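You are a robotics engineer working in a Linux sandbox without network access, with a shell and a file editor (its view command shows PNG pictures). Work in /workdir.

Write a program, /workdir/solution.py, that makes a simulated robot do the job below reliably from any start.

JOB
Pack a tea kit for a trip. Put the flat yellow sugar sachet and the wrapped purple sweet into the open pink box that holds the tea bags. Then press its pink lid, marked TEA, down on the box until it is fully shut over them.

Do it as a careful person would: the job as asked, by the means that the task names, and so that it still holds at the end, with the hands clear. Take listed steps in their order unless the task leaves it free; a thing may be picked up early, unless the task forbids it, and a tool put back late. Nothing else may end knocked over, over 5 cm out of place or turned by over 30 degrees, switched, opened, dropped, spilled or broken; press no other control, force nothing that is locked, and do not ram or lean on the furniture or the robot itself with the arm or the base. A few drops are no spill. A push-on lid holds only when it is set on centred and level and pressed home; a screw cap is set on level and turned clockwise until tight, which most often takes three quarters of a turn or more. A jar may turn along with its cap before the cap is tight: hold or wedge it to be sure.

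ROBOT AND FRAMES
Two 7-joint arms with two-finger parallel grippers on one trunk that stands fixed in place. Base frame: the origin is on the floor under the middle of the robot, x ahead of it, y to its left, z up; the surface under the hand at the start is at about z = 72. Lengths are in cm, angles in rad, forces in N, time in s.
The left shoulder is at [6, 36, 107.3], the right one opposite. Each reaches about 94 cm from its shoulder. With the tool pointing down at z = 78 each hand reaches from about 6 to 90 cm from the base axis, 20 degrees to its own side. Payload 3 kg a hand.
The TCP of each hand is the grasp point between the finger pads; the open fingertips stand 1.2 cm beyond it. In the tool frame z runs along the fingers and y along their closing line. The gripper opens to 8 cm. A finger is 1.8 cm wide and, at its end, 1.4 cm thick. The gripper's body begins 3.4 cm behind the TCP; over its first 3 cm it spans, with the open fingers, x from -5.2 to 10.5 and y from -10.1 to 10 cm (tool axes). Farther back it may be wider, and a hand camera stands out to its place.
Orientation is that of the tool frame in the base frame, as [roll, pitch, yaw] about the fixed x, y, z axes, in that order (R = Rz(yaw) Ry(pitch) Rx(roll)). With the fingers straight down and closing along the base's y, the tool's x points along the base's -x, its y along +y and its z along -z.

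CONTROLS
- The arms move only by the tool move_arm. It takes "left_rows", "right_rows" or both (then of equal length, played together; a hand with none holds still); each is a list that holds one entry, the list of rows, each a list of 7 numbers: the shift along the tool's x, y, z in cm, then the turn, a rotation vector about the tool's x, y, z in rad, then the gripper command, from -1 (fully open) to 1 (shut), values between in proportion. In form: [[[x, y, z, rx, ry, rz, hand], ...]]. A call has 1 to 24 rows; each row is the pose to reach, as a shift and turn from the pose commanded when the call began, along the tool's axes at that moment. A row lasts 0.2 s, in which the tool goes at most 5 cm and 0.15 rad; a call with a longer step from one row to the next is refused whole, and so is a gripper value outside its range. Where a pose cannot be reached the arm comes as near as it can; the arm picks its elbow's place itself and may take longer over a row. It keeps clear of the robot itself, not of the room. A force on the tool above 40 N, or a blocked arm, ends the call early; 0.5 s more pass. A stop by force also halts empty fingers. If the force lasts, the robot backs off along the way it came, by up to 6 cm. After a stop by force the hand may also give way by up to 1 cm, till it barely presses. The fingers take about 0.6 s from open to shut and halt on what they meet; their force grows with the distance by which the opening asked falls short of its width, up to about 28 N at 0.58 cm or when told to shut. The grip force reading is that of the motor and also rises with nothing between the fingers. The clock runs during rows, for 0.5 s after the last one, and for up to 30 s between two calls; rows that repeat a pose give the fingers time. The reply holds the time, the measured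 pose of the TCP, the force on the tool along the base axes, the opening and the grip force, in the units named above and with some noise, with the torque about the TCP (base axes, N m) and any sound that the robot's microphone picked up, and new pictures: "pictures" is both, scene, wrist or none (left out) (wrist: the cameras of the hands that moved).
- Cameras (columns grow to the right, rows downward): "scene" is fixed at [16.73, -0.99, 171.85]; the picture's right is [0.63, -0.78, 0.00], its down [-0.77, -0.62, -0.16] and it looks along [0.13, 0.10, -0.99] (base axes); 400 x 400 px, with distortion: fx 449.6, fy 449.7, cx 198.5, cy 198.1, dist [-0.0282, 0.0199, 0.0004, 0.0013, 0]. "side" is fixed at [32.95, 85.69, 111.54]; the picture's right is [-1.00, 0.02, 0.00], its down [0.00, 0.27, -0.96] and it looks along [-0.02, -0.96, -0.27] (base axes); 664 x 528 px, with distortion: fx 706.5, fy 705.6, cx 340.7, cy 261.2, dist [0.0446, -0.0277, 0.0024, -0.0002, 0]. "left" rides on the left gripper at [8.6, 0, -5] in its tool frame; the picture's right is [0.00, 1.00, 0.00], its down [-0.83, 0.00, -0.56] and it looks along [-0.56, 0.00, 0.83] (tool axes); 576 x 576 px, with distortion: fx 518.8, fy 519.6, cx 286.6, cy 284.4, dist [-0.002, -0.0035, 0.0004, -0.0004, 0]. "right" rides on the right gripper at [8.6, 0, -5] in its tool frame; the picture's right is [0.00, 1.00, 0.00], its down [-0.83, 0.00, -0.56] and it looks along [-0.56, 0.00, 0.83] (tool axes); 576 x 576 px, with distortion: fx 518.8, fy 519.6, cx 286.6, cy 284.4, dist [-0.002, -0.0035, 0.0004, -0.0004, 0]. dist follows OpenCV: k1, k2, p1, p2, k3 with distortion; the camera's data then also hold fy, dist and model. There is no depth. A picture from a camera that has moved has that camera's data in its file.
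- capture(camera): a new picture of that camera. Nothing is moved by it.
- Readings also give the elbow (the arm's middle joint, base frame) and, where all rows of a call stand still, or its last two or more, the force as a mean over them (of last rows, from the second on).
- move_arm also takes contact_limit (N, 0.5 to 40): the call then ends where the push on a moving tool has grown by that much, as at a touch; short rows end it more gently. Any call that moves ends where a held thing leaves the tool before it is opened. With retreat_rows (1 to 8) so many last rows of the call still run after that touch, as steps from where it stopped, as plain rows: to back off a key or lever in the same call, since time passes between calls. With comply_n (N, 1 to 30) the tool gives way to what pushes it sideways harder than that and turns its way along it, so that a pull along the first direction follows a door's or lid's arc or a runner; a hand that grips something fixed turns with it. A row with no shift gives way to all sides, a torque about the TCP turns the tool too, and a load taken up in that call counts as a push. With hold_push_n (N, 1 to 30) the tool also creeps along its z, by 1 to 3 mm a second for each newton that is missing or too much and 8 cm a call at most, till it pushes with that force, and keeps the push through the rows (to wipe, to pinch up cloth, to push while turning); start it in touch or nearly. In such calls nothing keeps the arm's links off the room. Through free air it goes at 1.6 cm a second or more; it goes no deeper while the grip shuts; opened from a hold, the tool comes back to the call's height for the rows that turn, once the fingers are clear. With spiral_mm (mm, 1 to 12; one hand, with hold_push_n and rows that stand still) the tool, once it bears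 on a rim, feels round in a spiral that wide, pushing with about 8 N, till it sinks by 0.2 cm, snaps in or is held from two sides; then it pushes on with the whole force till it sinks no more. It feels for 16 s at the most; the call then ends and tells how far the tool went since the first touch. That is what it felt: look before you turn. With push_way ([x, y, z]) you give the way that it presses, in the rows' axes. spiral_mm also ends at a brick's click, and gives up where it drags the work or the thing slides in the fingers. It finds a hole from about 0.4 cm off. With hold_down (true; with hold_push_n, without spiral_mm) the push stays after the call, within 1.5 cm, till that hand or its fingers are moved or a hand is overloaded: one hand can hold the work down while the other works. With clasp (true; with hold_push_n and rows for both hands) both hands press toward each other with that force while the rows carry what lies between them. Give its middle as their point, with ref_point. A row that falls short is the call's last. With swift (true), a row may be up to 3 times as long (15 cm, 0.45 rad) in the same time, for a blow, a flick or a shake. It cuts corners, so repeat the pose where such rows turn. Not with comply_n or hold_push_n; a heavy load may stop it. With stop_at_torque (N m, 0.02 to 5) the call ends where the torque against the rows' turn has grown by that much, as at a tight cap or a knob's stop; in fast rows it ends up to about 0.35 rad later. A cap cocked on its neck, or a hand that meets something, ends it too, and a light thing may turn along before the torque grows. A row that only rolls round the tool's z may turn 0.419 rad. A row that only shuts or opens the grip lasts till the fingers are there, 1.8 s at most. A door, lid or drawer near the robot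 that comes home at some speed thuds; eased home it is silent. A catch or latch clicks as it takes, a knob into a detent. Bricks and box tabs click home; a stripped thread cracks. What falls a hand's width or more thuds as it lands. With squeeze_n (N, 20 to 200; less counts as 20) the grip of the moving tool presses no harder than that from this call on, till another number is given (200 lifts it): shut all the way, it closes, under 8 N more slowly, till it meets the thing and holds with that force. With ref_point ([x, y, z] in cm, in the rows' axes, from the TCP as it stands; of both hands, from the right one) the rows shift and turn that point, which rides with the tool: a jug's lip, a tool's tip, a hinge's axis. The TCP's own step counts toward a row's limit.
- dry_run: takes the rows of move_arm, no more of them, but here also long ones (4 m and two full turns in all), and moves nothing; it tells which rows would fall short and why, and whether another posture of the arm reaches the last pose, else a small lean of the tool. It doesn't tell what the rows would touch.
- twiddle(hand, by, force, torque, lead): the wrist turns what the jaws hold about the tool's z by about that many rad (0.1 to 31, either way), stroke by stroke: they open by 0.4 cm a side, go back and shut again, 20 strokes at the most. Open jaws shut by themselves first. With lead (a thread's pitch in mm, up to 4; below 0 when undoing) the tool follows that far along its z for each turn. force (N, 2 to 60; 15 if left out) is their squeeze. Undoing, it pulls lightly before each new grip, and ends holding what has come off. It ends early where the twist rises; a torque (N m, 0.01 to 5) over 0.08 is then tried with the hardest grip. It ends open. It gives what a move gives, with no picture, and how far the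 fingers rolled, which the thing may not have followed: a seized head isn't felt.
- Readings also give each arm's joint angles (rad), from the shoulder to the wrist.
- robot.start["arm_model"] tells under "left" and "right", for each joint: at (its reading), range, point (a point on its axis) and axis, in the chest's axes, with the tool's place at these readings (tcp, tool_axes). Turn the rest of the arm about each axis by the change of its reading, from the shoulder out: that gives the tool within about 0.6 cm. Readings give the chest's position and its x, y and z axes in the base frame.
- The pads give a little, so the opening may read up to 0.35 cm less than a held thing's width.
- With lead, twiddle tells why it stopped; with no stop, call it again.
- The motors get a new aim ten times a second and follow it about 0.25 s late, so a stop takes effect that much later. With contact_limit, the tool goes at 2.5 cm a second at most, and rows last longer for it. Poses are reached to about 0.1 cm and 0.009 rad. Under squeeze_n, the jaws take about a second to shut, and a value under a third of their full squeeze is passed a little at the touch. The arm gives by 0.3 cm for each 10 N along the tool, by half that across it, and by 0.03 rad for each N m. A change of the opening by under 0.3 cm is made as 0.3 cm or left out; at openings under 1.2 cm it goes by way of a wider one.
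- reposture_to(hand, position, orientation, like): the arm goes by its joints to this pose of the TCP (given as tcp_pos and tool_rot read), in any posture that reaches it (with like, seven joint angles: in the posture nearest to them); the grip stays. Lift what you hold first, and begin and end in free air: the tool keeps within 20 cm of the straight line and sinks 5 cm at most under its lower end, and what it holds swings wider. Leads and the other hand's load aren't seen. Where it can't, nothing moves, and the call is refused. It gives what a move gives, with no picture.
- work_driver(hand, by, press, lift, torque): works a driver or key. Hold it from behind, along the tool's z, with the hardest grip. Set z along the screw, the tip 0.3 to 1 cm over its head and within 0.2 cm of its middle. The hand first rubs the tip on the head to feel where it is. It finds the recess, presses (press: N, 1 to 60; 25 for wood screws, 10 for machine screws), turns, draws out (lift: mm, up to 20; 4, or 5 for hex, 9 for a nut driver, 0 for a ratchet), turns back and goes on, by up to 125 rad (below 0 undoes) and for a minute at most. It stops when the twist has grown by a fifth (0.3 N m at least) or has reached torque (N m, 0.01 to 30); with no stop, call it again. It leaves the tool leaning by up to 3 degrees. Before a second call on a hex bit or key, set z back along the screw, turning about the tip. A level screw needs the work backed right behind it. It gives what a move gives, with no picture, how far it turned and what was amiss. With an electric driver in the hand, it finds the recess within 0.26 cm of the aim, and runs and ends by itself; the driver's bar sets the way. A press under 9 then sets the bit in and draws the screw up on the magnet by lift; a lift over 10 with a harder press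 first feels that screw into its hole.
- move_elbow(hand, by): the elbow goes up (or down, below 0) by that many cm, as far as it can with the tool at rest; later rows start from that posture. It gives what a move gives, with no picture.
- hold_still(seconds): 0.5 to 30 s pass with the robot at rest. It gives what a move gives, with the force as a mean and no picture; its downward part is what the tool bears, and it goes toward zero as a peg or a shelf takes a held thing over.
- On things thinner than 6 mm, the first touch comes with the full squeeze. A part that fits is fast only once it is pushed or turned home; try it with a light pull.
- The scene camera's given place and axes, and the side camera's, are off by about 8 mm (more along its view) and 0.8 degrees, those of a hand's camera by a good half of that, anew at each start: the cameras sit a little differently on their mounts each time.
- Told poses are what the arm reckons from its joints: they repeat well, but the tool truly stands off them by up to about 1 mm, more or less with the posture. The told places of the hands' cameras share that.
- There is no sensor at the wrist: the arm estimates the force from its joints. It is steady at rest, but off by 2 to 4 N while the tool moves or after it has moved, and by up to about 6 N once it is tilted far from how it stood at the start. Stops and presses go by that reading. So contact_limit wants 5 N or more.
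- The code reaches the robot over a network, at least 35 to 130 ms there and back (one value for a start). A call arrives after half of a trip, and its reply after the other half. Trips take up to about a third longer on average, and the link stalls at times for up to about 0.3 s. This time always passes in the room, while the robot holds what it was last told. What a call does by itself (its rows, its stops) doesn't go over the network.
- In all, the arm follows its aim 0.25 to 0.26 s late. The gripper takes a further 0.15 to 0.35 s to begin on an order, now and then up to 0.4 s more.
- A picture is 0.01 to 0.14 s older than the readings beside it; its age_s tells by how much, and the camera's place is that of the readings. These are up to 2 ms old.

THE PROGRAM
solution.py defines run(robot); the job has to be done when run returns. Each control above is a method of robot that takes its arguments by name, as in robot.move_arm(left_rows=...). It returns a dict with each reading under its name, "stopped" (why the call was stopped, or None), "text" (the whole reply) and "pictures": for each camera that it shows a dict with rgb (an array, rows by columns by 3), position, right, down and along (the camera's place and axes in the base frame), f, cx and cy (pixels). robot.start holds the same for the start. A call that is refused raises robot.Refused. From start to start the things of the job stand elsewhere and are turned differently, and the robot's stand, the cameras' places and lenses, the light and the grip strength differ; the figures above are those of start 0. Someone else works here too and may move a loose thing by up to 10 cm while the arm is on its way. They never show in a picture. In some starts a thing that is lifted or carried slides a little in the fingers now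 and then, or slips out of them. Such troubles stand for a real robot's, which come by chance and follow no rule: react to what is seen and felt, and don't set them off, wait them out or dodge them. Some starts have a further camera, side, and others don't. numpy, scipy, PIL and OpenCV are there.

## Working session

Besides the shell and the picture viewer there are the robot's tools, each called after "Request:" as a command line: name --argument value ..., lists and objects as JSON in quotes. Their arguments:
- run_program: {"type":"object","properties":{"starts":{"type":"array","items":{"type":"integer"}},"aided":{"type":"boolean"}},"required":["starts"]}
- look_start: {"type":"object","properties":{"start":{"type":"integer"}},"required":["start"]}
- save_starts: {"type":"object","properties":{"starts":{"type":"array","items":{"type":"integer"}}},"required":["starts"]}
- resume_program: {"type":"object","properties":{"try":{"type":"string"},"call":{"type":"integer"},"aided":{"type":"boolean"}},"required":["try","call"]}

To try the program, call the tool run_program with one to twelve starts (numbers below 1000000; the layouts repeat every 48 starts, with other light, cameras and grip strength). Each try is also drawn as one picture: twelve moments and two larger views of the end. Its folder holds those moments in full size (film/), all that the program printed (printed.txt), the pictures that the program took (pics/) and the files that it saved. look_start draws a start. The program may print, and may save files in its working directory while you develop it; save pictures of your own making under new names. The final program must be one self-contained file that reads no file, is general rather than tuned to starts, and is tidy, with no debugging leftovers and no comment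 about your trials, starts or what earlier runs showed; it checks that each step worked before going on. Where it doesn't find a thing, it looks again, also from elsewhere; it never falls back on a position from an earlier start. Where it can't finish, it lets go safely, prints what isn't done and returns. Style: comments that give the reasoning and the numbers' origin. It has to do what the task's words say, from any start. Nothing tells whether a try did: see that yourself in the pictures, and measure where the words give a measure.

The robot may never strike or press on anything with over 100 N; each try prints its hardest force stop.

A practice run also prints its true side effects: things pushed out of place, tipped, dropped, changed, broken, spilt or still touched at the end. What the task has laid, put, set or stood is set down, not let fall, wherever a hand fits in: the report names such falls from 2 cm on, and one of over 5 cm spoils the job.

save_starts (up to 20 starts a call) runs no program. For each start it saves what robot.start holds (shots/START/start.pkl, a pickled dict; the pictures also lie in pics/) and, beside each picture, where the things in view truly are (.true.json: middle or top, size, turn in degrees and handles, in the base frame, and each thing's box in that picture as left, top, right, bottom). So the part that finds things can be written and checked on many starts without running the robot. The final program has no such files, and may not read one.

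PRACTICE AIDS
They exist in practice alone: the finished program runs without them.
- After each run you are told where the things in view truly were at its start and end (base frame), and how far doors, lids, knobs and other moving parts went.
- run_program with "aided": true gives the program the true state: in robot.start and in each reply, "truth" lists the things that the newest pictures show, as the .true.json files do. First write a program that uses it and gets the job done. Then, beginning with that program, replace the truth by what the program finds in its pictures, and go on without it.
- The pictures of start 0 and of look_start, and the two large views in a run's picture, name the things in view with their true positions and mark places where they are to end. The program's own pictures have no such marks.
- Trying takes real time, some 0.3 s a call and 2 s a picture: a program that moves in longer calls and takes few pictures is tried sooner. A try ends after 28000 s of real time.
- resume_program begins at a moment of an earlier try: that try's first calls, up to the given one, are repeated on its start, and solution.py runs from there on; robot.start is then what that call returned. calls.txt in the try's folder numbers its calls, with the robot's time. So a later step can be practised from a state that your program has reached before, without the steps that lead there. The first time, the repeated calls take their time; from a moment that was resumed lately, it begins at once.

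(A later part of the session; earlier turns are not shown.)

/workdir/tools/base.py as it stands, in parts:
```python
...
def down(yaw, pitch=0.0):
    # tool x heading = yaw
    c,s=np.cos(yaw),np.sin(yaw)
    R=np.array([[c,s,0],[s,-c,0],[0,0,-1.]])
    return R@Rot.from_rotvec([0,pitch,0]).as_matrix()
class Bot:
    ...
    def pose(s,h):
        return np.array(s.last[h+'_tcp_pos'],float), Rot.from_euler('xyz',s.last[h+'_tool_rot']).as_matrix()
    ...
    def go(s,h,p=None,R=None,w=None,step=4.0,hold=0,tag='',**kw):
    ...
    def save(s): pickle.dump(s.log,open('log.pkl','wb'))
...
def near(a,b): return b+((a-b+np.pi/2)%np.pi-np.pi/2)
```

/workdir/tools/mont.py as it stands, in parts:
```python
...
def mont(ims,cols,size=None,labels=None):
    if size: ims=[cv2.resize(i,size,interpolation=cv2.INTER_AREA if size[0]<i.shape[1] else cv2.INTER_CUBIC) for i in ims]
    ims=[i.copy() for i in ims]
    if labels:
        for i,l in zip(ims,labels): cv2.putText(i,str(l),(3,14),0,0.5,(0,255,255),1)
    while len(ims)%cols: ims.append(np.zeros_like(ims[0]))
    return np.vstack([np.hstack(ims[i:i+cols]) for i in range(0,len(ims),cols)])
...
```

View /workdir/tmp/m.png

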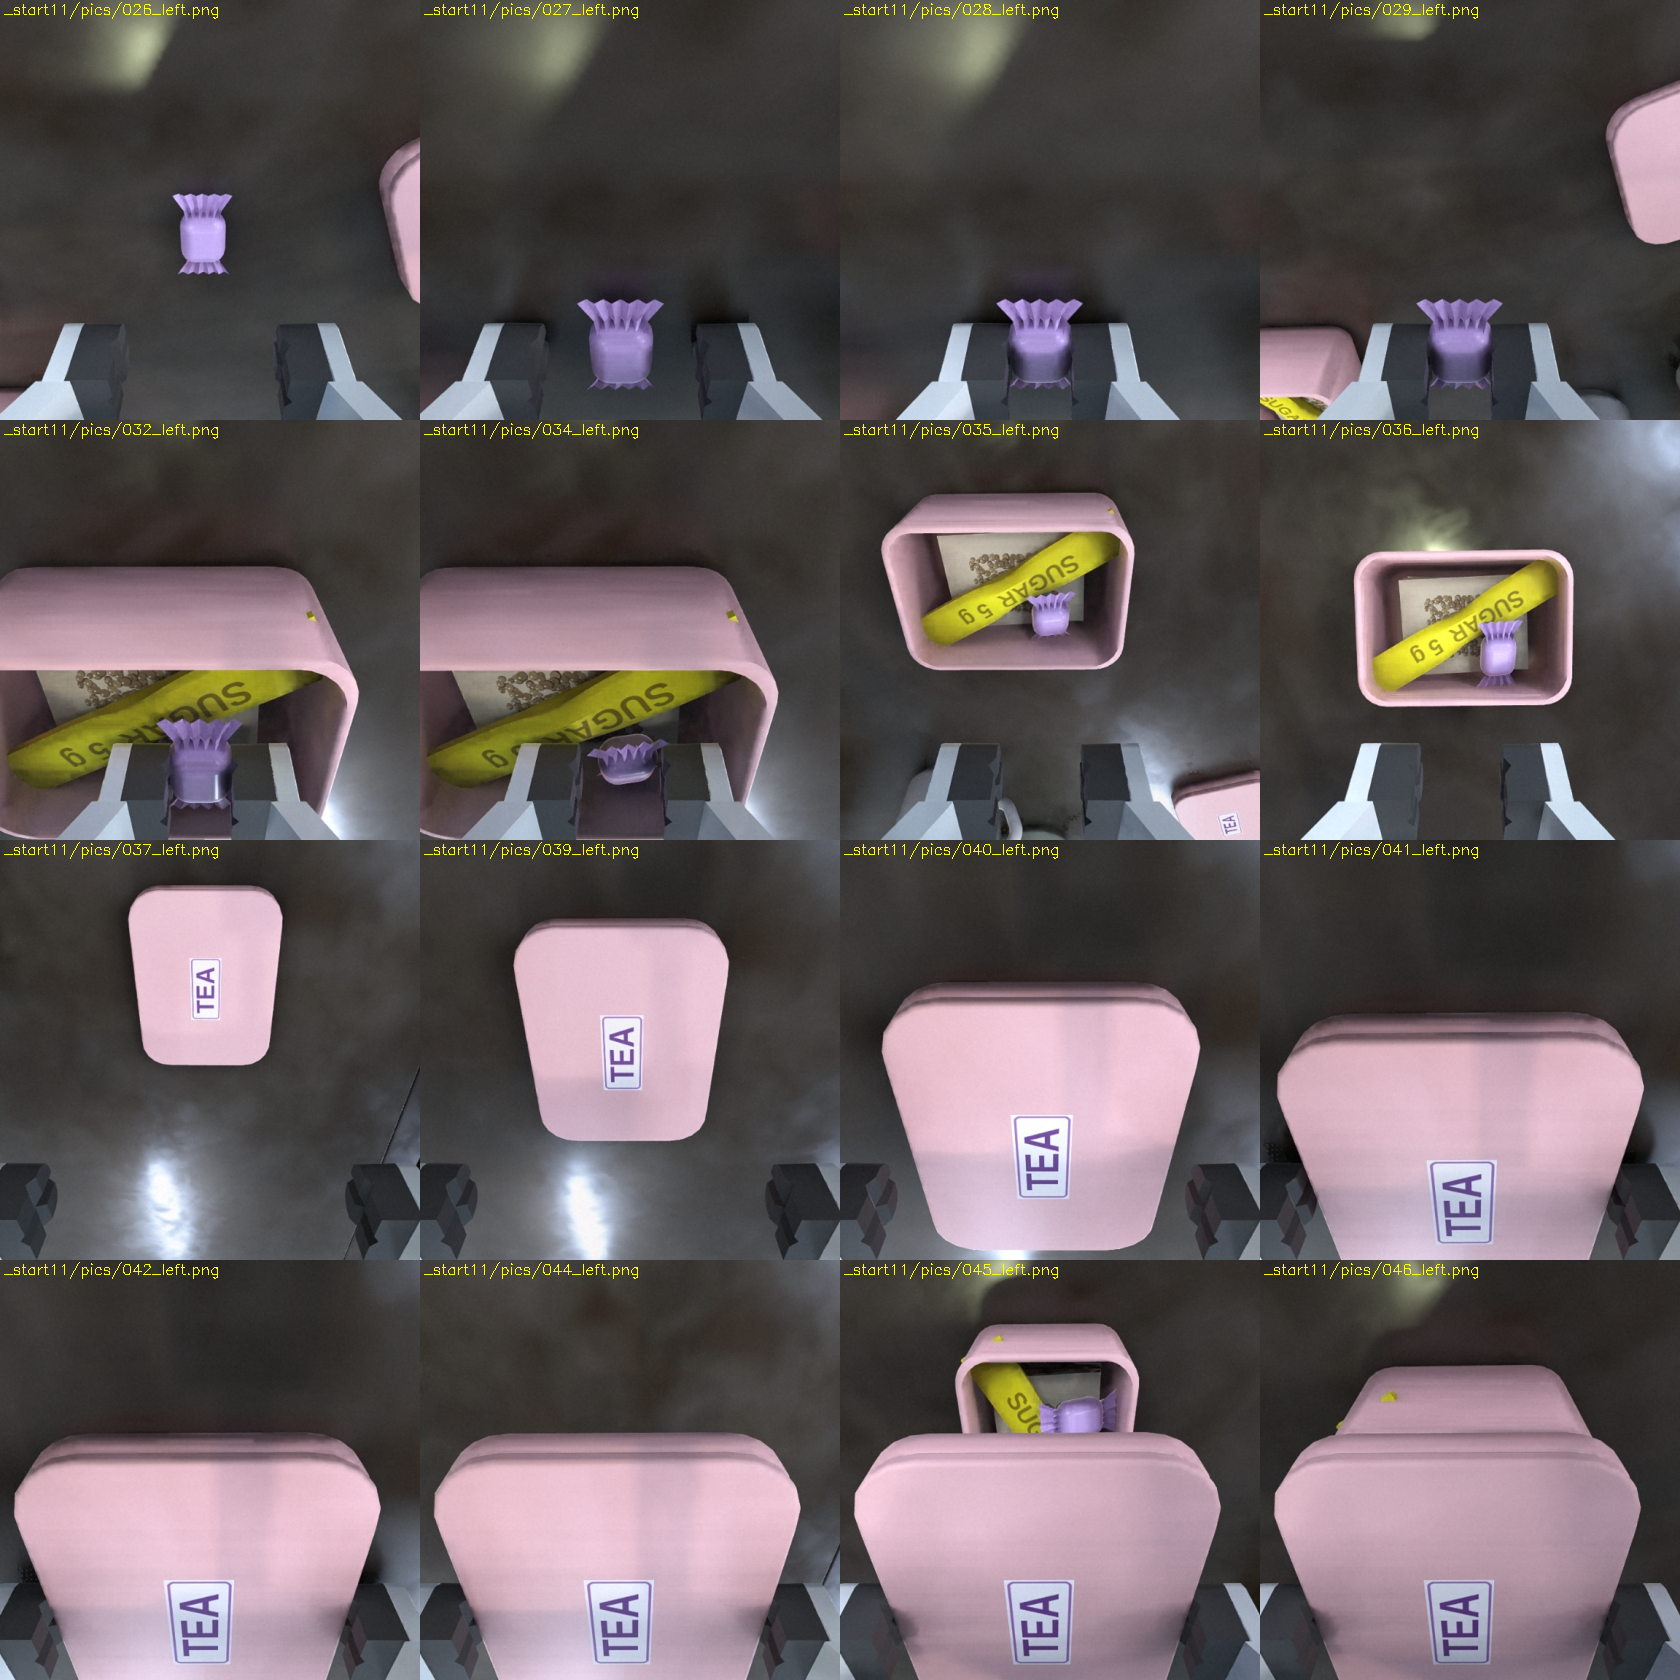

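```bash
cd /workdir; cat > tools/e4.py <<'E'
def run(robot):
    b=Bot(robot); b.g['right']=1-2.1/4; b.g['left']=1
    def show(r,*names):
        for t in r['truth']:
            if t['name'] in names and 'centre' in t: print('   ',t['name'],t['centre'],t.get('yaw'),t.get('tilt'),t.get('foot_top_z'))
    B,L,S,W='pink tea box','pink tea box lid','yellow sugar sachet','wrapped sweet'
    try:
        h='left'; c=np.array([50.3,2.3])+[-0.08,0.12]; y=near(np.radians(-22),np.pi)
        for z in (78.3,78.0,77.8,77.6,77.4,77.2,77.0,76.8):
            r=b.go(h,[*c,z],down(y),tag='dn%.1f'%z,hold=2,pictures='wrist' if z in (77.6,77.2,76.8) else 'none'); show(r,L,B) if 'truth' in r else 0
            print('   ',r['left_wrist_torque'],[l for l in r['text'].split('\n') if not l.startswith(('left_','right_','chest','time'))])
            if r['left_ft_force'][2]>28: break
        r=b.go(h,w=8,hold=2,tag='open')
        r=b.go(h,[*c,84],down(y),tag='up',pictures='wrist'); show(r,L,B)
    finally: b.save()
E
cat tools/base.py tools/e4.py > solution.py
```

```text
(no output)
```

Request:
resume_program --try "005_start11" --call 35 --aided true

```text
start 11: the program ran to its end; ended at 82 s after 10 calls; force stops 0; side effects: none; picture: runs/006_start11/film.png
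truly, at the start (base frame, cm): yellow sugar sachet middle [45.0, -10.0, 72.3]; pink tea box top [50.3, 2.3, 72.3], turned -22.0 degrees; wrapped sweet middle [40.8, 17.7, 72.5], turned -24.0 degrees; pink tea box middle [50.3, 2.3, 74.3], turned -22.0 degrees; pink sugar box lid middle [66.5, -5.0, 76.5], turned 28.0 degrees; gold-banded cup middle [59.2, 27.9, 75.5], turned 165.0 degrees; water bottle middle [75.0, -31.0, 82.6], turned -90.0 degrees; pink sugar box middle [66.5, -5.0, 74.3], turned 28.0 degrees; pink tea box lid middle [44.0, 29.0, 72.5], turned -90.0 degrees; gold-banded cup middle [61.6, 17.6, 75.5], turned 175.0 degrees; kettle base contact middle [86.5, -8.0, 74.6], slid to -0.0 (shut 0.0, open 0.4); sponge middle [62.0, -28.0, 73.6]; black kettle base middle [86.5, -8.0, 73.2], turned -90.0 degrees; tea bag middle [50.3, 2.3, 74.4]; tea bag middle [50.3, 2.3, 73.6]; tea bag middle [50.3, 2.3, 72.8]
truly, at the end (base frame, cm): yellow sugar sachet middle [50.3, 2.2, 75.1]; pink tea box top [50.4, 2.2, 72.3], turned -22.0 degrees; wrapped sweet middle [49.3, 4.1, 75.2], turned 63.0 degrees; pink tea box middle [50.4, 2.2, 74.3], turned -22.0 degrees; pink tea box lid middle [50.4, 2.2, 76.5], turned 158.0 degrees; tea bag middle [50.4, 2.3, 74.3]; pink sugar box lid middle [66.5, -5.0, 76.5], turned 28.0 degrees; pink sugar box middle [66.5, -5.0, 74.3], turned 28.0 degrees; gold-banded cup middle [61.6, 17.6, 75.5], turned 175.0 degrees; gold-banded cup middle [59.2, 27.9, 75.5], turned 165.0 degrees; black napkin holder middle [77.5, 11.5, 75.7], turned -140.0 degrees; sponge middle [62.0, -28.0, 73.6]; water bottle middle [75.0, -31.0, 82.6], turned -90.0 degrees; kettle base contact middle [86.5, -8.0, 74.6], slid to -0.0 (shut 0.0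, open 0.4); teaspoon middle [64.0, -41.0, 72.7], turned -1.0 degrees; black kettle base middle [86.5, -8.0, 73.2], turned -90.0 degrees
truly, parts that move: kettle base contact slides from 0 (shut) to 4 (open) mm: -0 at the start, -0 to -0 on the way, -0 at the end
0.06, -0.1, -0.14] ["left joints allow a turn about the tool's z of: [4.538, -2.443]"]
dn77.6 left t 73.6 pos [50.23  2.39 77.65] err [ 0.01 -0.03  0.05] rot [-0.002 -0.001  0.003] F [0.5, 0.3, 0.6] w 7.35 20.7 j [0.347, 0.571, 0.272, 2.162, -0.34, 0.447, 0.506]  
    pink tea box [50.3, 2.3, 74.3] -22.0 0 [72.0, 76.6]
    pink tea box lid [50.3, 2.3, 76.7] 158.0 0 [76.1, 77.3]
    [0.02, -0.07, -0.02] ["left joints allow a turn about the tool's z of: [4.538, -2.443]"]
dn77.4 left t 74.8 pos [50.26  2.42 77.53] err [0.04 0.   0.13] rot [-0.001  0.    -0.005] F [0.4, 0.2, 3.5] w 7.35 20.4 j [0.347, 0.574, 0.271, 2.161, -0.344, 0.445, 0.499]  
    pink tea box [50.3, 2.3, 74.3] -21.0 0 [72.0, 76.6]
    pink tea box lid [50.3, 2.3, 76.6] 158.0 0 [76.0, 77.2]
    [0.06, -0.06, 0.07] ["left joints allow a turn about the tool's z of: [4.538, -2.443]"]
dn77.2 left t 76.0 pos [50.27  2.4  77.51] err [ 0.05 -0.02  0.31] rot [-0.002 -0.001 -0.005] F [0.6, -0.2, 9.5] w 7.35 20.9 j [0.347, 0.576, 0.271, 2.161, -0.344, 0.443, 0.501]  
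    pink tea box [50.3, 2.3, 74.3] -22.0 0 [72.0, 76.6]
    pink tea box lid [50.3, 2.3, 76.6] 158.0 0 [76.0, 77.1]
    [0.04, 0.07, 0.08] ["left joints allow a turn about the tool's z of: [4.538, -2.443]"]
dn77.0 left t 77.3 pos [50.29  2.37 77.37] err [ 0.07 -0.05  0.37] rot [0.005 0.002 0.003] F [-2.7, 1.5, 18.5] w 7.35 20.6 j [0.353, 0.579, 0.267, 2.154, -0.344, 0.452, 0.508]  ['heard: snap']
    pink tea box [50.3, 2.3, 74.3] -21.0 0 [72.0, 76.6]
    pink tea box lid [50.3, 2.3, 76.5] 158.0 0 [75.9, 77.0]
    [0.02, -0.14, -0.08] ["left joints allow a turn about the tool's z of: [4.712, -2.443]", 'heard: snap']
dn76.8 left t 78.5 pos [50.31  2.36 77.18] err [ 0.09 -0.06  0.38] rot [-0.001 -0.007  0.005] F [-0.7, 3.0, 26.6] w 7.34 20.2 j [0.358, 0.583, 0.26, 2.157, -0.349, 0.433, 0.517]  
    pink tea box [50.4, 2.2, 74.3] -21.0 0 [72.0, 76.6]
    pink tea box lid [50.4, 2.2, 76.4] 158.0 0 [75.9, 77.0]
    [-0.2, 0.05, 0.13] ["left joints allow a turn about the tool's z of: [4.712, -2.443]"]
open left t 81.0 pos [50.31  2.37 77.21] err [0.   0.01 0.03] rot [0. 0. 0.] F [-0.5, 1.4, 2.0] w 7.99 0.1 j [0.358, 0.583, 0.26, 2.159, -0.349, 0.433, 0.515]  
up left t 82.2 pos [50.01  2.56 82.8 ] err [-0.21  0.14 -1.2 ] rot [-0.003  0.009 -0.002] F [1.3, 0.3, 0.4] w 7.99 0.1 j [0.295, 0.447, 0.337, 2.197, -0.267, 0.541, 0.447]  
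    pink tea box [50.4, 2.2, 74.3] -22.0 0 [72.0, 76.6]
    pink tea box lid [50.4, 2.2, 76.5] 158.0 0 [75.9, 77.0]
```

```bash
cd /workdir; cat > tools/e5.py <<'E'
def run(robot):
    b=Bot(robot); b.g['right']=1-2.1/4; b.g['left']=1
    def get(r,n):
        return [t for t in r['truth'] if t['name']==n and 'centre' in t][0]
    def show(r,*names):
        for t in r['truth']:
            if t['name'] in names and 'centre' in t: print('   ',t['name'],t['centre'],t.get('yaw'),t.get('tilt'),t.get('foot_top_z'))
    B,L,S,W='pink tea box','pink tea box lid','yellow sugar sachet','wrapped sweet'
    try:
        h='left'; y=near(np.radians(-22),np.pi); u=np.array([np.cos(y),np.sin(y)]); v=np.array([-u[1],u[0]])
        bc=np.array([50.3,2.3])
        for du,dv,dy in ((0.15,0,0),(-0.15,0,0),(0,0.15,0),(0,-0.15,0),(0,0,0.04),(0.3,0,0),(-0.3,0,0),(0,0.3,0),(0,-0.3,0),(0.45,0,0)):
            print('TRY',du,dv,dy)
            c=bc+[-0.08,0.12]+du*u+dv*v
            b.go(h,[*c,78.7],down(y+dy),tag='x'); b.go(h,[*c,78.7],down(y+dy),tag='x')
            r=b.go(h,[*c,77.5],down(y+dy),tag='dn',step=0.2,contact_limit=6,pictures='wrist'); show(r,L,B); print('   ',r['left_wrist_torque'])
            bc=np.array(get(r,B)['centre'][:2])
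            p,_=b.pose(h); b.go(h,p+[0,0,1.2],tag='x')
    finally: b.save()
E
cat tools/base.py tools/e5.py > solution.py
```

```text
(no output)
```

Request:
resume_program --try "005_start11" --call 35 --aided true

```text
start 11: the program ran to its end; ended at 114 s after 40 calls; force stops 0; side effects: tea box/cap is still touched; picture: runs/007_start11/film.png
truly, at the start (base frame, cm): yellow sugar sachet middle [45.0, -10.0, 72.3]; pink tea box top [50.3, 2.3, 72.3], turned -22.0 degrees; wrapped sweet middle [40.8, 17.7, 72.5], turned -24.0 degrees; pink tea box middle [50.3, 2.3, 74.3], turned -22.0 degrees; pink sugar box lid middle [66.5, -5.0, 76.5], turned 28.0 degrees; gold-banded cup middle [59.2, 27.9, 75.5], turned 165.0 degrees; water bottle middle [75.0, -31.0, 82.6], turned -90.0 degrees; pink sugar box middle [66.5, -5.0, 74.3], turned 28.0 degrees; pink tea box lid middle [44.0, 29.0, 72.5], turned -90.0 degrees; gold-banded cup middle [61.6, 17.6, 75.5], turned 175.0 degrees; kettle base contact middle [86.5, -8.0, 74.6], slid to -0.0 (shut 0.0, open 0.4); sponge middle [62.0, -28.0, 73.6]; black kettle base middle [86.5, -8.0, 73.2], turned -90.0 degrees; tea bag middle [50.3, 2.3, 74.4]; tea bag middle [50.3, 2.3, 73.6]; tea bag middle [50.3, 2.3, 72.8]
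truly, at the end (base frame, cm): yellow sugar sachet middle [50.2, 2.3, 75.1]; pink tea box top [50.3, 2.3, 72.3], turned -22.0 degrees; wrapped sweet middle [49.1, 4.3, 75.1], turned 63.0 degrees; pink tea box middle [50.3, 2.3, 74.3], turned -22.0 degrees; pink tea box lid middle [49.9, 2.4, 78.3], turned 158.0 degrees; tea bag middle [50.3, 2.3, 74.3]; pink sugar box lid middle [66.5, -5.0, 76.5], turned 28.0 degrees; pink sugar box middle [66.5, -5.0, 74.3], turned 28.0 degrees; gold-banded cup middle [61.6, 17.6, 75.5], turned 175.0 degrees; gold-banded cup middle [59.2, 27.9, 75.5], turned 165.0 degrees; black napkin holder middle [77.5, 11.5, 75.7], turned -140.0 degrees; sponge middle [62.0, -28.0, 73.6]; water bottle middle [75.0, -31.0, 82.6], turned -90.0 degrees; kettle base contact middle [86.5, -8.0, 74.6], slid to -0.0 (shut 0.0, open 0.4); black kettle base middle [86.5, -8.0, 73.2], turned -90.0 degrees; teaspoon middle [64.0, -41.0, 72.7], turned -1.0 degrees
truly, parts that move: kettle base contact slides from 0 (shut) to 4 (open) mm: -0 at the start, -0 to -0 on the way, -0 at the end
w 6 (left hand): the force on the tool changed by as much as was asked; the commanded pose now lies on the row's line, as far along as the tool got 
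    pink tea box [50.2, 2.3, 74.3] -22.0 0 [72.0, 76.6]
    pink tea box lid [50.1, 1.9, 77.2] 158.0 1 [76.6, 77.9]
    [-0.16, -0.01, -0.03]
x left t 104.3 pos [50.03  2.1  79.19] err [-0.03  0.06 -0.06] rot [-0.001  0.003  0.   ] F [-1.6, 0.0, 0.0] w 7.35 20.5 j [0.347, 0.534, 0.283, 2.173, -0.311, 0.473, 0.489]  
TRY 0 -0.3 0
x left t 105.1 pos [50.26  2.7  78.69] err [ 0.03  0.   -0.01] rot [-0.003  0.003  0.003] F [0.0, -0.5, 0.6] w 7.35 20.5 j [0.34, 0.543, 0.278, 2.176, -0.314, 0.461, 0.482]  
x left t 105.9 pos [50.26  2.69 78.71] err [ 0.03 -0.01  0.01] rot [-0.003  0.003  0.001] F [0.1, -0.3, 0.6] w 7.35 20.8 j [0.34, 0.541, 0.278, 2.176, -0.314, 0.461, 0.482]  
dn left t 108.0 pos [50.27  2.64 77.98] err [ 0.04 -0.06  0.48] rot [-0.002 -0.012  0.   ] F [0.4, -0.1, 1.9] w 7.35 20.2 j [0.36, 0.557, 0.257, 2.175, -0.335, 0.435, 0.501] stopped in row 7 (left hand): the force on the tool changed by as much as was asked; the commanded pose now lies on the row's line, as far along as the tool got 
    pink tea box [50.3, 2.3, 74.3] -22.0 0 [72.0, 76.6]
    pink tea box lid [50.3, 2.5, 77.2] 158.0 0 [76.6, 77.7]
    [-0.17, 0.04, -0.06]
x left t 108.9 pos [50.2   2.66 79.12] err [-0.07  0.02 -0.06] rot [ 0.009  0.009 -0.001] F [-0.9, 1.3, 0.0] w 7.35 20.0 j [0.349, 0.531, 0.272, 2.176, -0.318, 0.473, 0.487]  
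TRY 0.45 0 0
x left t 109.7 pos [49.79  2.67 78.72] err [-0.01  0.08  0.02] rot [-0.003 -0.002  0.   ] F [0.5, -0.2, -0.1] w 7.35 20.8 j [0.349, 0.532, 0.272, 2.19, -0.319, 0.45, 0.49]  
x left t 110.5 pos [49.8   2.57 78.74] err [-0.   -0.02  0.04] rot [-0.003 -0.002  0.   ] F [0.3, 0.4, -0.3] w 7.35 20.3 j [0.351, 0.534, 0.272, 2.189, -0.319, 0.452, 0.492]  
dn left t 112.8 pos [49.88  2.51 77.88] err [ 0.08 -0.08  0.38] rot [ 0.001 -0.006  0.003] F [0.5, 0.3, 0.2] w 7.35 20.5 j [0.365, 0.557, 0.257, 2.178, -0.332, 0.438, 0.504] stopped in row 7 (left hand): the force on the tool changed by as much as was asked; the commanded pose now lies on the row's line, as far along as the tool got 
    pink tea box [50.3, 2.3, 74.3] -22.0 0 [72.0, 76.6]
    pink tea box lid [50.0, 2.4, 77.1] 158.0 3 [76.3, 77.9]
    [-0.06, -0.04, -0.13]
x left t 113.8 pos [49.78  2.58 79.06] err [-0.1   0.07 -0.02] rot [-0.003  0.007 -0.   ] F [-1.1, 0.1, 0.5] w 7.35 20.4 j [0.347, 0.527, 0.278, 2.189, -0.309, 0.464, 0.487]
```

```bash
cd /workdir; grep -v '^x ' runs/007*/printed.txt | sed 's/j \[[^]]*\]//' | cut -c1-190
```

```text
TRY 0.15 0 0
dn left t 72.2 pos [50.14  2.47 77.63] err [ 0.06 -0.01  0.13] rot [-0.001  0.006 -0.004] F [0.7, 0.2, 4.9] w 7.35 20.4   
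    pink tea box [50.2, 2.3, 74.3] -22.0 0 [72.0, 76.6]
    pink tea box lid [50.2, 2.3, 76.7] 158.0 2 [75.9, 77.5]
    [-0.16, 0.04, -0.08]
TRY -0.15 0 0
dn left t 77.0 pos [50.27  2.38 77.79] err [0.01 0.02 0.29] rot [ 0.001 -0.001  0.003] F [-0.7, 0.6, 1.6] w 7.35 20.8  stopped in row 7 (left hand): the force on the tool changed by as much 
    pink tea box [50.1, 2.4, 74.3] -22.0 0 [72.0, 76.6]
    pink tea box lid [50.3, 2.3, 76.9] 158.0 4 [76.0, 77.8]
    [-0.25, -0.02, 0.01]
TRY 0 0.15 0
dn left t 81.3 pos [50.03  2.37 77.65] err [ 0.07 -0.01  0.15] rot [-0.    -0.004 -0.006] F [-0.8, 1.4, 4.2] w 7.35 20.3   
    pink tea box [50.1, 2.3, 74.3] -21.0 0 [72.0, 76.6]
    pink tea box lid [50.1, 2.3, 76.8] 158.0 3 [75.9, 77.6]
    [-0.09, -0.15, -0.12]
TRY 0 -0.15 0
dn left t 85.8 pos [50.06  2.53 77.64] err [-0.02 -0.03  0.14] rot [-0.002 -0.004 -0.006] F [-1.5, 0.8, 4.4] w 7.35 20.5   
    pink tea box [50.1, 2.4, 74.3] -21.0 0 [72.0, 76.6]
    pink tea box lid [50.1, 2.4, 76.7] 158.0 3 [75.9, 77.6]
    [-0.29, -0.25, 0.02]
TRY 0 0 0.04
dn left t 90.4 pos [50.06  2.52 78.08] err [0.04 0.   0.58] rot [-0.002 -0.011  0.003] F [-0.3, 0.9, 0.5] w 7.35 20.6  stopped in row 7 (left hand): the force on the tool changed by as much 
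    pink tea box [50.2, 2.3, 74.3] -21.0 0 [72.0, 76.6]
    pink tea box lid [50.1, 2.4, 77.2] 161.0 0 [76.7, 77.8]
    [-0.14, 0.01, 0.0]
TRY 0.3 0 0
dn left t 94.8 pos [49.9   2.55 77.68] err [0.06 0.02 0.18] rot [-0.004 -0.01  -0.007] F [-1.2, 0.5, 3.8] w 7.36 20.6   
    pink tea box [50.2, 2.3, 74.3] -22.0 0 [72.0, 76.6]
    pink tea box lid [50.0, 2.4, 76.8] 158.0 3 [76.0, 77.7]
    [-0.23, -0.2, -0.05]
TRY -0.3 0 0
dn left t 99.2 pos [50.44  2.24 77.77] err [ 0.04 -0.07  0.27] rot [0.003 0.002 0.   ] F [-0.2, -0.7, 2.2] w 7.36 20.2   
    pink tea box [50.2, 2.3, 74.3] -22.0 0 [72.0, 76.6]
    pink tea box lid [50.5, 2.1, 76.9] 158.0 2 [76.2, 77.7]
    [-0.13, 0.06, -0.05]
TRY 0 0.3 0
dn left t 103.4 pos [50.06  2.04 78.05] err [ 0.05 -0.1   0.55] rot [-0.001  0.001  0.001] F [-0.7, 0.8, 0.3] w 7.35 20.9  stopped in row 6 (left hand): the force on the tool changed by as m
    pink tea box [50.2, 2.3, 74.3] -22.0 0 [72.0, 76.6]
    pink tea box lid [50.1, 1.9, 77.2] 158.0 1 [76.6, 77.9]
    [-0.16, -0.01, -0.03]
TRY 0 -0.3 0
dn left t 108.0 pos [50.27  2.64 77.98] err [ 0.04 -0.06  0.48] rot [-0.002 -0.012  0.   ] F [0.4, -0.1, 1.9] w 7.35 20.2  stopped in row 7 (left hand): the force on the tool changed by as m
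    pink tea box [50.3, 2.3, 74.3] -22.0 0 [72.0, 76.6]
    pink tea box lid [50.3, 2.5, 77.2] 158.0 0 [76.6, 77.7]
    [-0.17, 0.04, -0.06]
TRY 0.45 0 0
dn left t 112.8 pos [49.88  2.51 77.88] err [ 0.08 -0.08  0.38] rot [ 0.001 -0.006  0.003] F [0.5, 0.3, 0.2] w 7.35 20.5  stopped in row 7 (left hand): the force on the tool changed by as mu
    pink tea box [50.3, 2.3, 74.3] -22.0 0 [72.0, 76.6]
    pink tea box lid [50.0, 2.4, 77.1] 158.0 3 [76.3, 77.9]
    [-0.06, -0.04, -0.13]
```

```bash
cd /workdir; cat > tools/shape.py <<'E'
import pickle,numpy as np,cv2,sys
from scipy.spatial.transform import Rotation as Rot
from scipy.optimize import least_squares
from scipy.ndimage import map_coordinates
def pics(run,h):
    return [(t,r,r['pictures'][h]) for t,r in pickle.load(open(f'/workdir/runs/{run}/log.pkl','rb')) if h in (r.get('pictures') or {})]
def camera(p,m):
    R=np.array([p['right'],p['down'],p['along']]).T; U,_,V=np.linalg.svd(R); R=U@V
    return np.array(p['position'])+R@m[:3], R@Rot.from_rotvec(m[3:6]).as_matrix()
def proj(p,m,P):
    c,R=camera(p,m); q=(P-c)@R; x,y=q[:,0]/q[:,2],q[:,1]/q[:,2]; k1,k2,p1,p2,k3=p['dist']; r=x*x+y*y; s=1+r*(k1+r*(k2+r*k3))
    return np.c_[p['f']*(x*s+2*p1*x*y+p2*(r+2*x*x))+p['cx'],p['fy']*(y*s+p1*(r+2*y*y)+2*p2*x*y)+p['cy']]
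def ring(L,W,r,z,n=6):
    o=[]
    for k,(sx,sy) in enumerate(((1,1),(-1,1),(-1,-1),(1,-1))):
        a=np.linspace(0,np.pi/2,n+1)+k*np.pi/2
        o.append(np.c_[sx*(L/2-r)+r*np.cos(a),sy*(W/2-r)+r*np.sin(a),np.full(n+1,z)])
    return np.vstack(o)
def place(P,x,y,z,yaw):
    c,s=np.cos(yaw),np.sin(yaw); return P@np.array([[c,s,0],[-s,c,0],[0,0,1]])+[x,y,z]
def edges(p,m,P,reach,chan,sp=5):
    uv=proj(p,m,P); h=cv2.convexHull(uv.astype(np.float32),returnPoints=False)[:,0]; cen=uv[h].mean(0)
    I,J,T,N=[],[],[],[]
    for i,j in zip(h,np.roll(h,-1)):
        d=uv[j]-uv[i]; l=np.linalg.norm(d); n=np.array([d[1],-d[0]])/max(l,1e-9); n*=np.sign(n@(uv[i]-cen))
        k=int(round(l/sp+0.2))
        for t in (np.arange(k)+.5)/max(k,1): I.append(i);J.append(j);T.append(t);N.append(n)
    I,J,T,N=map(np.array,(I,J,T,N)); q=proj(p,m,P[I]*(1-T[:,None])+P[J]*T[:,None])
    s=np.arange(-reach-4,reach+4.01,0.5); S=q[:,None]+N[:,None]*s[None,:,None]
    v=map_coordinates(chan,[S[...,1],S[...,0]],order=1,cval=np.nan)
    g=v[:,:-4]-v[:,4:]; sg=s[2:-2]; ok=np.isfinite(v).all(1); g=np.nan_to_num(g); k=np.argmax(g[:,6:-6],1)+6; a=np.arange(len(k))
    w=np.stack([g[a,k+d] for d in range(-3,4)],1); w=np.clip(w-0.5*w.max(1,keepdims=True),0,None)+1e-9
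    off=sg[k]+(w*np.arange(-3,4)*.5).sum(1)/w.sum(1); ok&=g[a,k]>12
    return I[ok],J[ok],T[ok],N[ok],(q+N*off[:,None])[ok]
def res(p,m,P,e):
    I,J,T,N,E=e; return ((proj(p,m,P[I]*(1-T[:,None])+P[J]*T[:,None])-E)*N).sum(1)
def chan(p): 
    f=p['rgb'].astype(np.float32); return f[...,0]
def fit(views,model,x0,free,sig,out=None,iters=(30,15,6,3,3)):
    x=dict(x0); 
    M=lambda x:np.array([x['m%d'%i] for i in range(6)])
    for reach in iters:
        E=[edges(p,M(x),model(x,i),reach,chan(p)) for i,p in enumerate(views)]
        def f(v):
            y=dict(x); y.update(zip(free,v))
            return np.concatenate([res(p,M(y),model(y,i),e)+y.get('bias',0) for i,(p,e) in enumerate(zip(views,E))]+[[(y[k]-x0[k])/s for k,s in sig.items()]])
        s=least_squares(f,[x[k] for k in free],loss='cauchy',f_scale=max(0.5,reach/5),x_scale='jac'); x.update(zip(free,s.x))
    sd=np.sqrt(np.diag(np.linalg.pinv(s.jac.T@s.jac)))*0.3
    print(' '.join(f'{k}={x[k]:.4f}({d:.3f})' for k,d in zip(free,sd)))
    ims=[]
    for i,(p,e) in enumerate(zip(views,E)):
        r=res(p,M(x),model(x,i),e)+x.get('bias',0); print(len(r),'med %.2f'%np.median(abs(r)),end=' | ')
        im=p['rgb'][...,::-1].copy()
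        for q,n,d in zip(e[4],e[3],r): cv2.line(im,tuple(q.round().astype(int)),tuple((q-n*np.clip(d,-3,3)*15).round().astype(int)),(0,255,0),1)
        ims.append(im)
    print()
    if out:
        from mont import mont; cv2.imwrite(out,mont(ims,3))
    return x
if __name__=='__main__':
    m0={'m%d'%i:0. for i in range(6)}
    box=lambda x,i:place(np.vstack([ring(x['L']-x['tp'],x['W']-x['tp'],x['r'],x['b']),ring(x['L'],x['W'],x['r'],x['H'])]),x['x'],x['y'],x['z'],x['yaw'])
    V=[p for t,r,p in pics('004_start11','right')]; V=V[:3]+V[-2:]+[V[6]]
    x0=dict(m0,x=50.3,y=2.3,z=72,yaw=np.radians(-22),L=9.2,W=6.6,H=4.6,r=1.3,tp=0,b=0,bias=0)
    fit(V,box,x0,list(m0)+['x','y','yaw','L','W','H','r','tp','bias'],{},'/workdir/tmp/m.png')
    fit(V,box,x0,list(m0)+['x','y','yaw','H','r'],{})
    V=[p for t,r,p in pics('003_start1','right')][:6]
    x0.update(x=33.6,y=14.6,yaw=np.radians(-49))
    fit(V,box,x0,list(m0)+['x','y','yaw','L','W','H','r','tp','bias'],{})
    fit(V,box,x0,list(m0)+['x','y','yaw','H','r'],{})
E
cd tools; python3 shape.py
```

```text
m0=0.4967(0.010) m1=0.2645(0.009) m2=-0.8121(0.028) m3=0.0054(0.000) m4=0.0095(0.001) m5=0.0298(0.001) x=50.3505(0.001) y=2.2613(0.001) yaw=-0.4010(0.001) L=9.5706(0.025) W=6.9151(0.021) H=4.6957(0.007) r=1.2883(0.009) tp=0.1157(0.006) bias=-1.7292(0.218)
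183 med 0.25 | 183 med 0.17 | 179 med 0.22 | 202 med 0.19 | 199 med 0.14 | 210 med 0.60 | 
m0=0.4738(0.009) m1=0.3370(0.008) m2=-0.2785(0.004) m3=0.0108(0.000) m4=0.0103(0.001) m5=-0.0019(0.001) x=50.3554(0.001) y=2.2672(0.001) yaw=-0.3702(0.001) H=4.6147(0.003) r=1.1915(0.003)
183 med 0.36 | 182 med 0.21 | 179 med 0.20 | 200 med 0.27 | 200 med 0.18 | 202 med 0.34 | 
m0=-0.1477(0.009) m1=-0.3198(0.012) m2=-0.5163(0.047) m3=-0.0103(0.000) m4=-0.0114(0.000) m5=-0.0069(0.001) x=33.6377(0.001) y=14.5822(0.001) yaw=-0.8646(0.001) L=9.8291(0.032) W=7.1002(0.027) H=4.2946(0.014) r=1.3351(0.012) tp=0.0018(0.006) bias=-2.4863(0.208)
122 med 0.23 | 178 med 1.37 | 172 med 0.22 | 162 med 0.17 | 170 med 0.33 | 163 med 0.38 | 
m0=-0.2108(0.010) m1=-0.4925(0.011) m2=0.6242(0.013) m3=-0.0144(0.000) m4=-0.0088(0.000) m5=-0.0185(0.001) x=33.6472(0.001) y=14.5753(0.001) yaw=-0.8520(0.001) H=4.0034(0.008) r=1.1737(0.005)
120 med 0.26 | 180 med 2.21 | 164 med 0.21 | 160 med 0.24 | 164 med 0.17 | 161 med 0.65 | 
```

View /workdir/tmp/m.png

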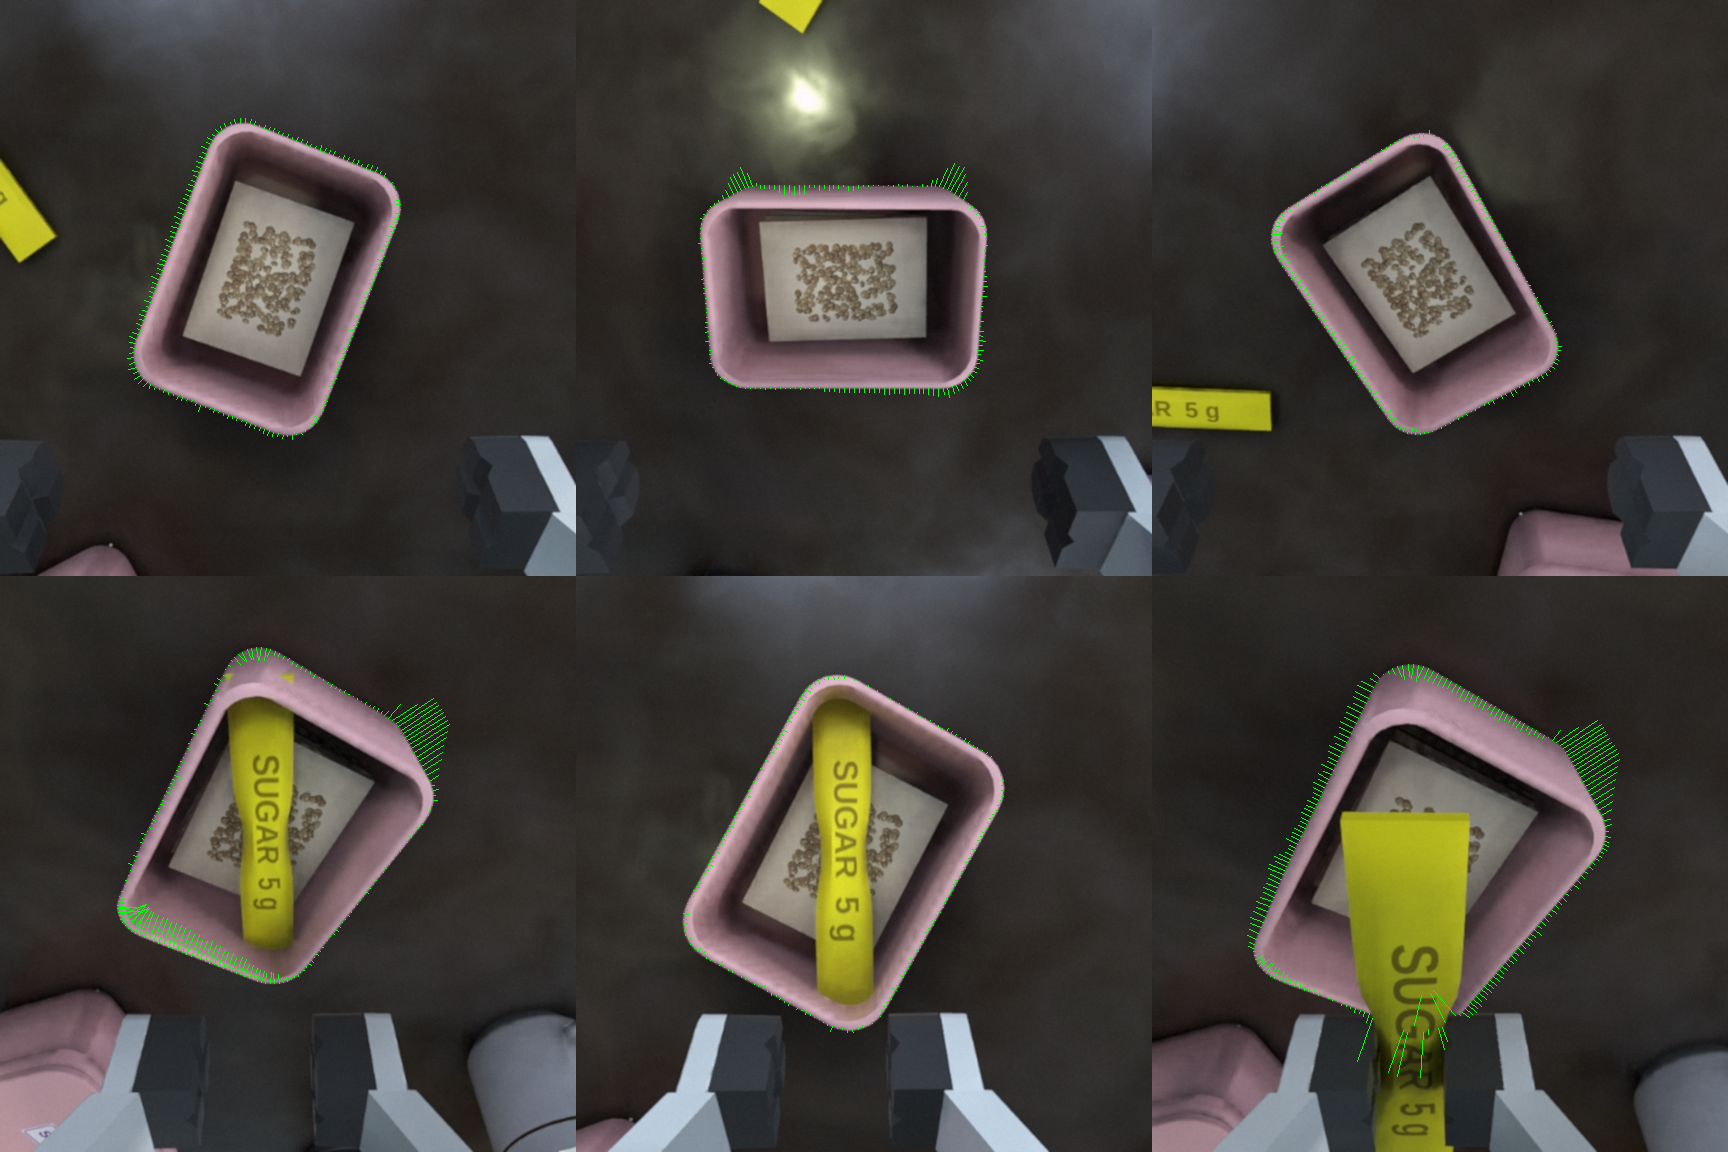

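```bash
cd /workdir; python3 - <<'E'
import cv2,numpy as np
a=cv2.imread('runs/003_start1/pics/003_right.png')[120:400,130:470]
b=cv2.imread('runs/003_start1/pics/003_right.png')[170:450,430:576]
c=cv2.imread('runs/005_start11/pics/042_left.png')[210:490,0:340]
g=lambda i:cv2.resize((255*(i/255.)**0.75).astype(np.uint8),None,fx=2.2,fy=2.2,interpolation=cv2.INTER_CUBIC)
cv2.imwrite('tmp/m.png',np.hstack([g(a),g(b),g(c)]))
E
```

```text
(no output)
```

View /workdir/tmp/m.png

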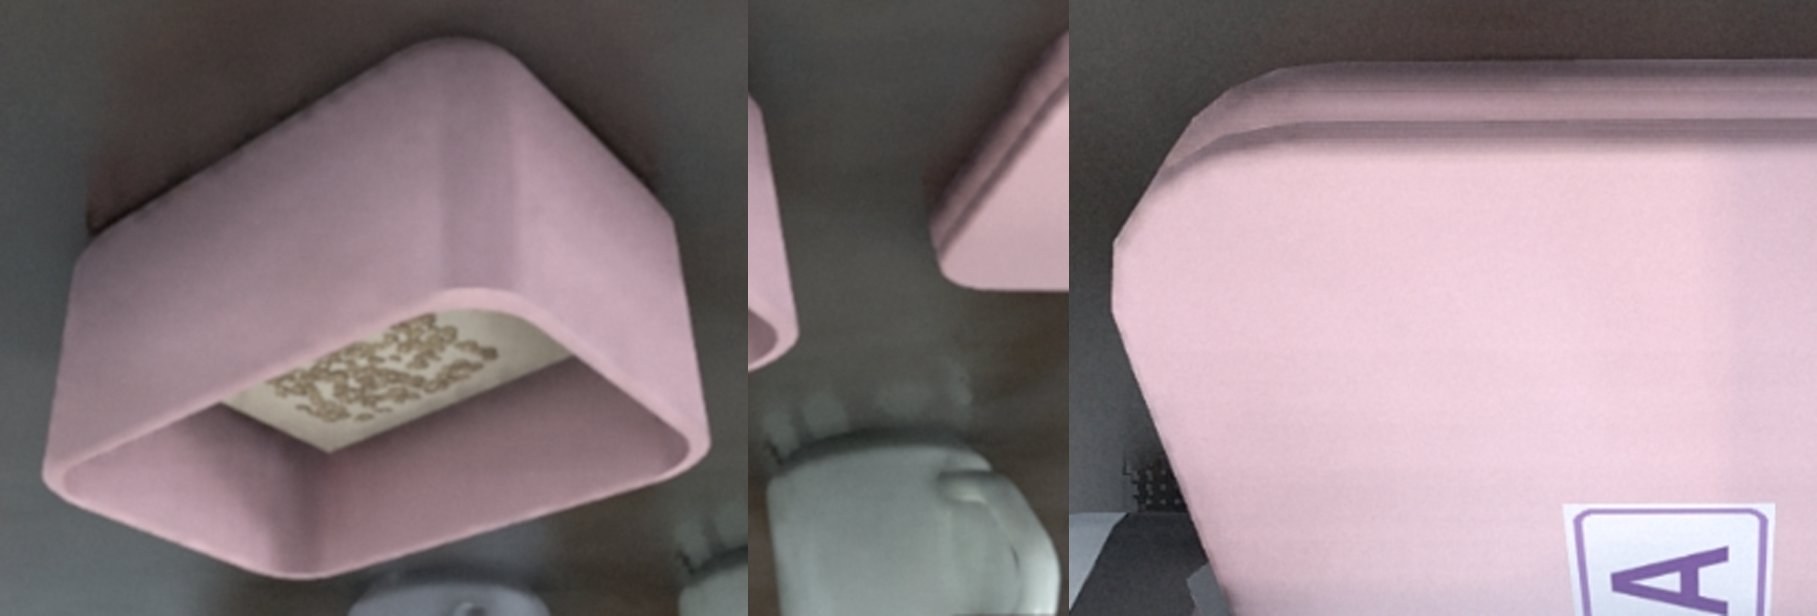

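```bash
cd /workdir/tools; cat > shape2.py <<'E'
from shape import *
m0={'m%d'%i:0. for i in range(6)}
def wob(P,x,i):
    c=np.array([x['x'],x['y'],75.]); return (P-c)@Rot.from_rotvec([x[f'd{i}_{k}'] for k in (3,4,5)]).as_matrix().T+c+[x[f'd{i}_{k}'] for k in (0,1,2)]
def rr(x,ins,z,n): return ring(x['L']-2*ins,x['W']-2*ins,x['r']-ins,z,n)
def run(V,model,x0,free,out=None,s=(0.04,0.002)):
    D={f'd{i}_{k}':0. for i in range(len(V)) for k in range(6)}
    sig={k:(s[0] if k[-1] in '012' else s[1])*1.0 for k in D}; sig.update({k:(.5 if k[-1] in '012' else .01) for k in m0})
    import io,contextlib
    f=io.StringIO()
    with contextlib.redirect_stdout(f): x=fit(V,lambda x,i:wob(model(x),x,i),dict(x0,**D,**m0),list(m0)+free+list(D),sig,out)
    o=f.getvalue(); print(o[:o.index('d0_0')]); print(o.split('\n')[1])
    print(np.round([[x[f'd{i}_{k}'] for k in range(6)] for i in range(len(V))],3).tolist())
if __name__=='__main__':
  for n in (4,6):
    box=lambda x:place(np.vstack([rr(x,x['tp'],0,n),rr(x,0,x['b'],n),rr(x,0,x['H']-x['c'],n),rr(x,x['c'],x['H'],n)]),x['x'],x['y'],x['z'],x['yaw'])
    V=[p for t,r,p in pics('004_start11','right')]; V=V[:3]+V[-2:]+[V[6]]
    x0=dict(x=50.3,y=2.3,z=72,yaw=np.radians(-22),L=9.2,W=6.6,H=4.6,r=1.2,tp=0.3,b=0.35,c=0.05,bias=0)
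    fr=['x','y','yaw','W','H','r','tp','b','c','bias']
    run(V,box,x0,fr)
    V=[p for t,r,p in pics('003_start1','right')][:6]
    x0.update(x=33.6,y=14.6,yaw=np.radians(-49))
    run(V,box,x0,fr,'/workdir/tmp/m.png')
E
python3 shape2.py
```

```text
Traceback (most recent call last):
  File "/workdir/tools/shape2.py", line 20, in <module>
    run(V,box,x0,fr)
    ~~~^^^^^^^^^^^^^
  File "/workdir/tools/shape2.py", line 11, in run
    with contextlib.redirect_stdout(f): x=fit(V,lambda x,i:wob(model(x),x,i),dict(x0,**D,**m0),list(m0)+free+list(D),sig,out)
                                          ~~~^^^^^^^^^^^^^^^^^^^^^^^^^^^^^^^^^^^^^^^^^^^^^^^^^^^^^^^^^^^^^^^^^^^^^^^^^^^^^^^^
  File "/workdir/tools/shape.py", line 43, in fit
    E=[edges(p,M(x),model(x,i),reach,chan(p)) for i,p in enumerate(views)]
       ~~~~~^^^^^^^^^^^^^^^^^^^^^^^^^^^^^^^^^
  File "/workdir/tools/shape.py", line 27, in edges
    for t in (np.arange(k)+.5)/max(k,1): I.append(i);J.append(j);T.append(t);N.append(n)
              ~~~~~~~~~^^^
numpy._core._exceptions._ArrayMemoryError: Unable to allocate 9.12 TiB for an array with shape (1253704537736,) and data type int64
```

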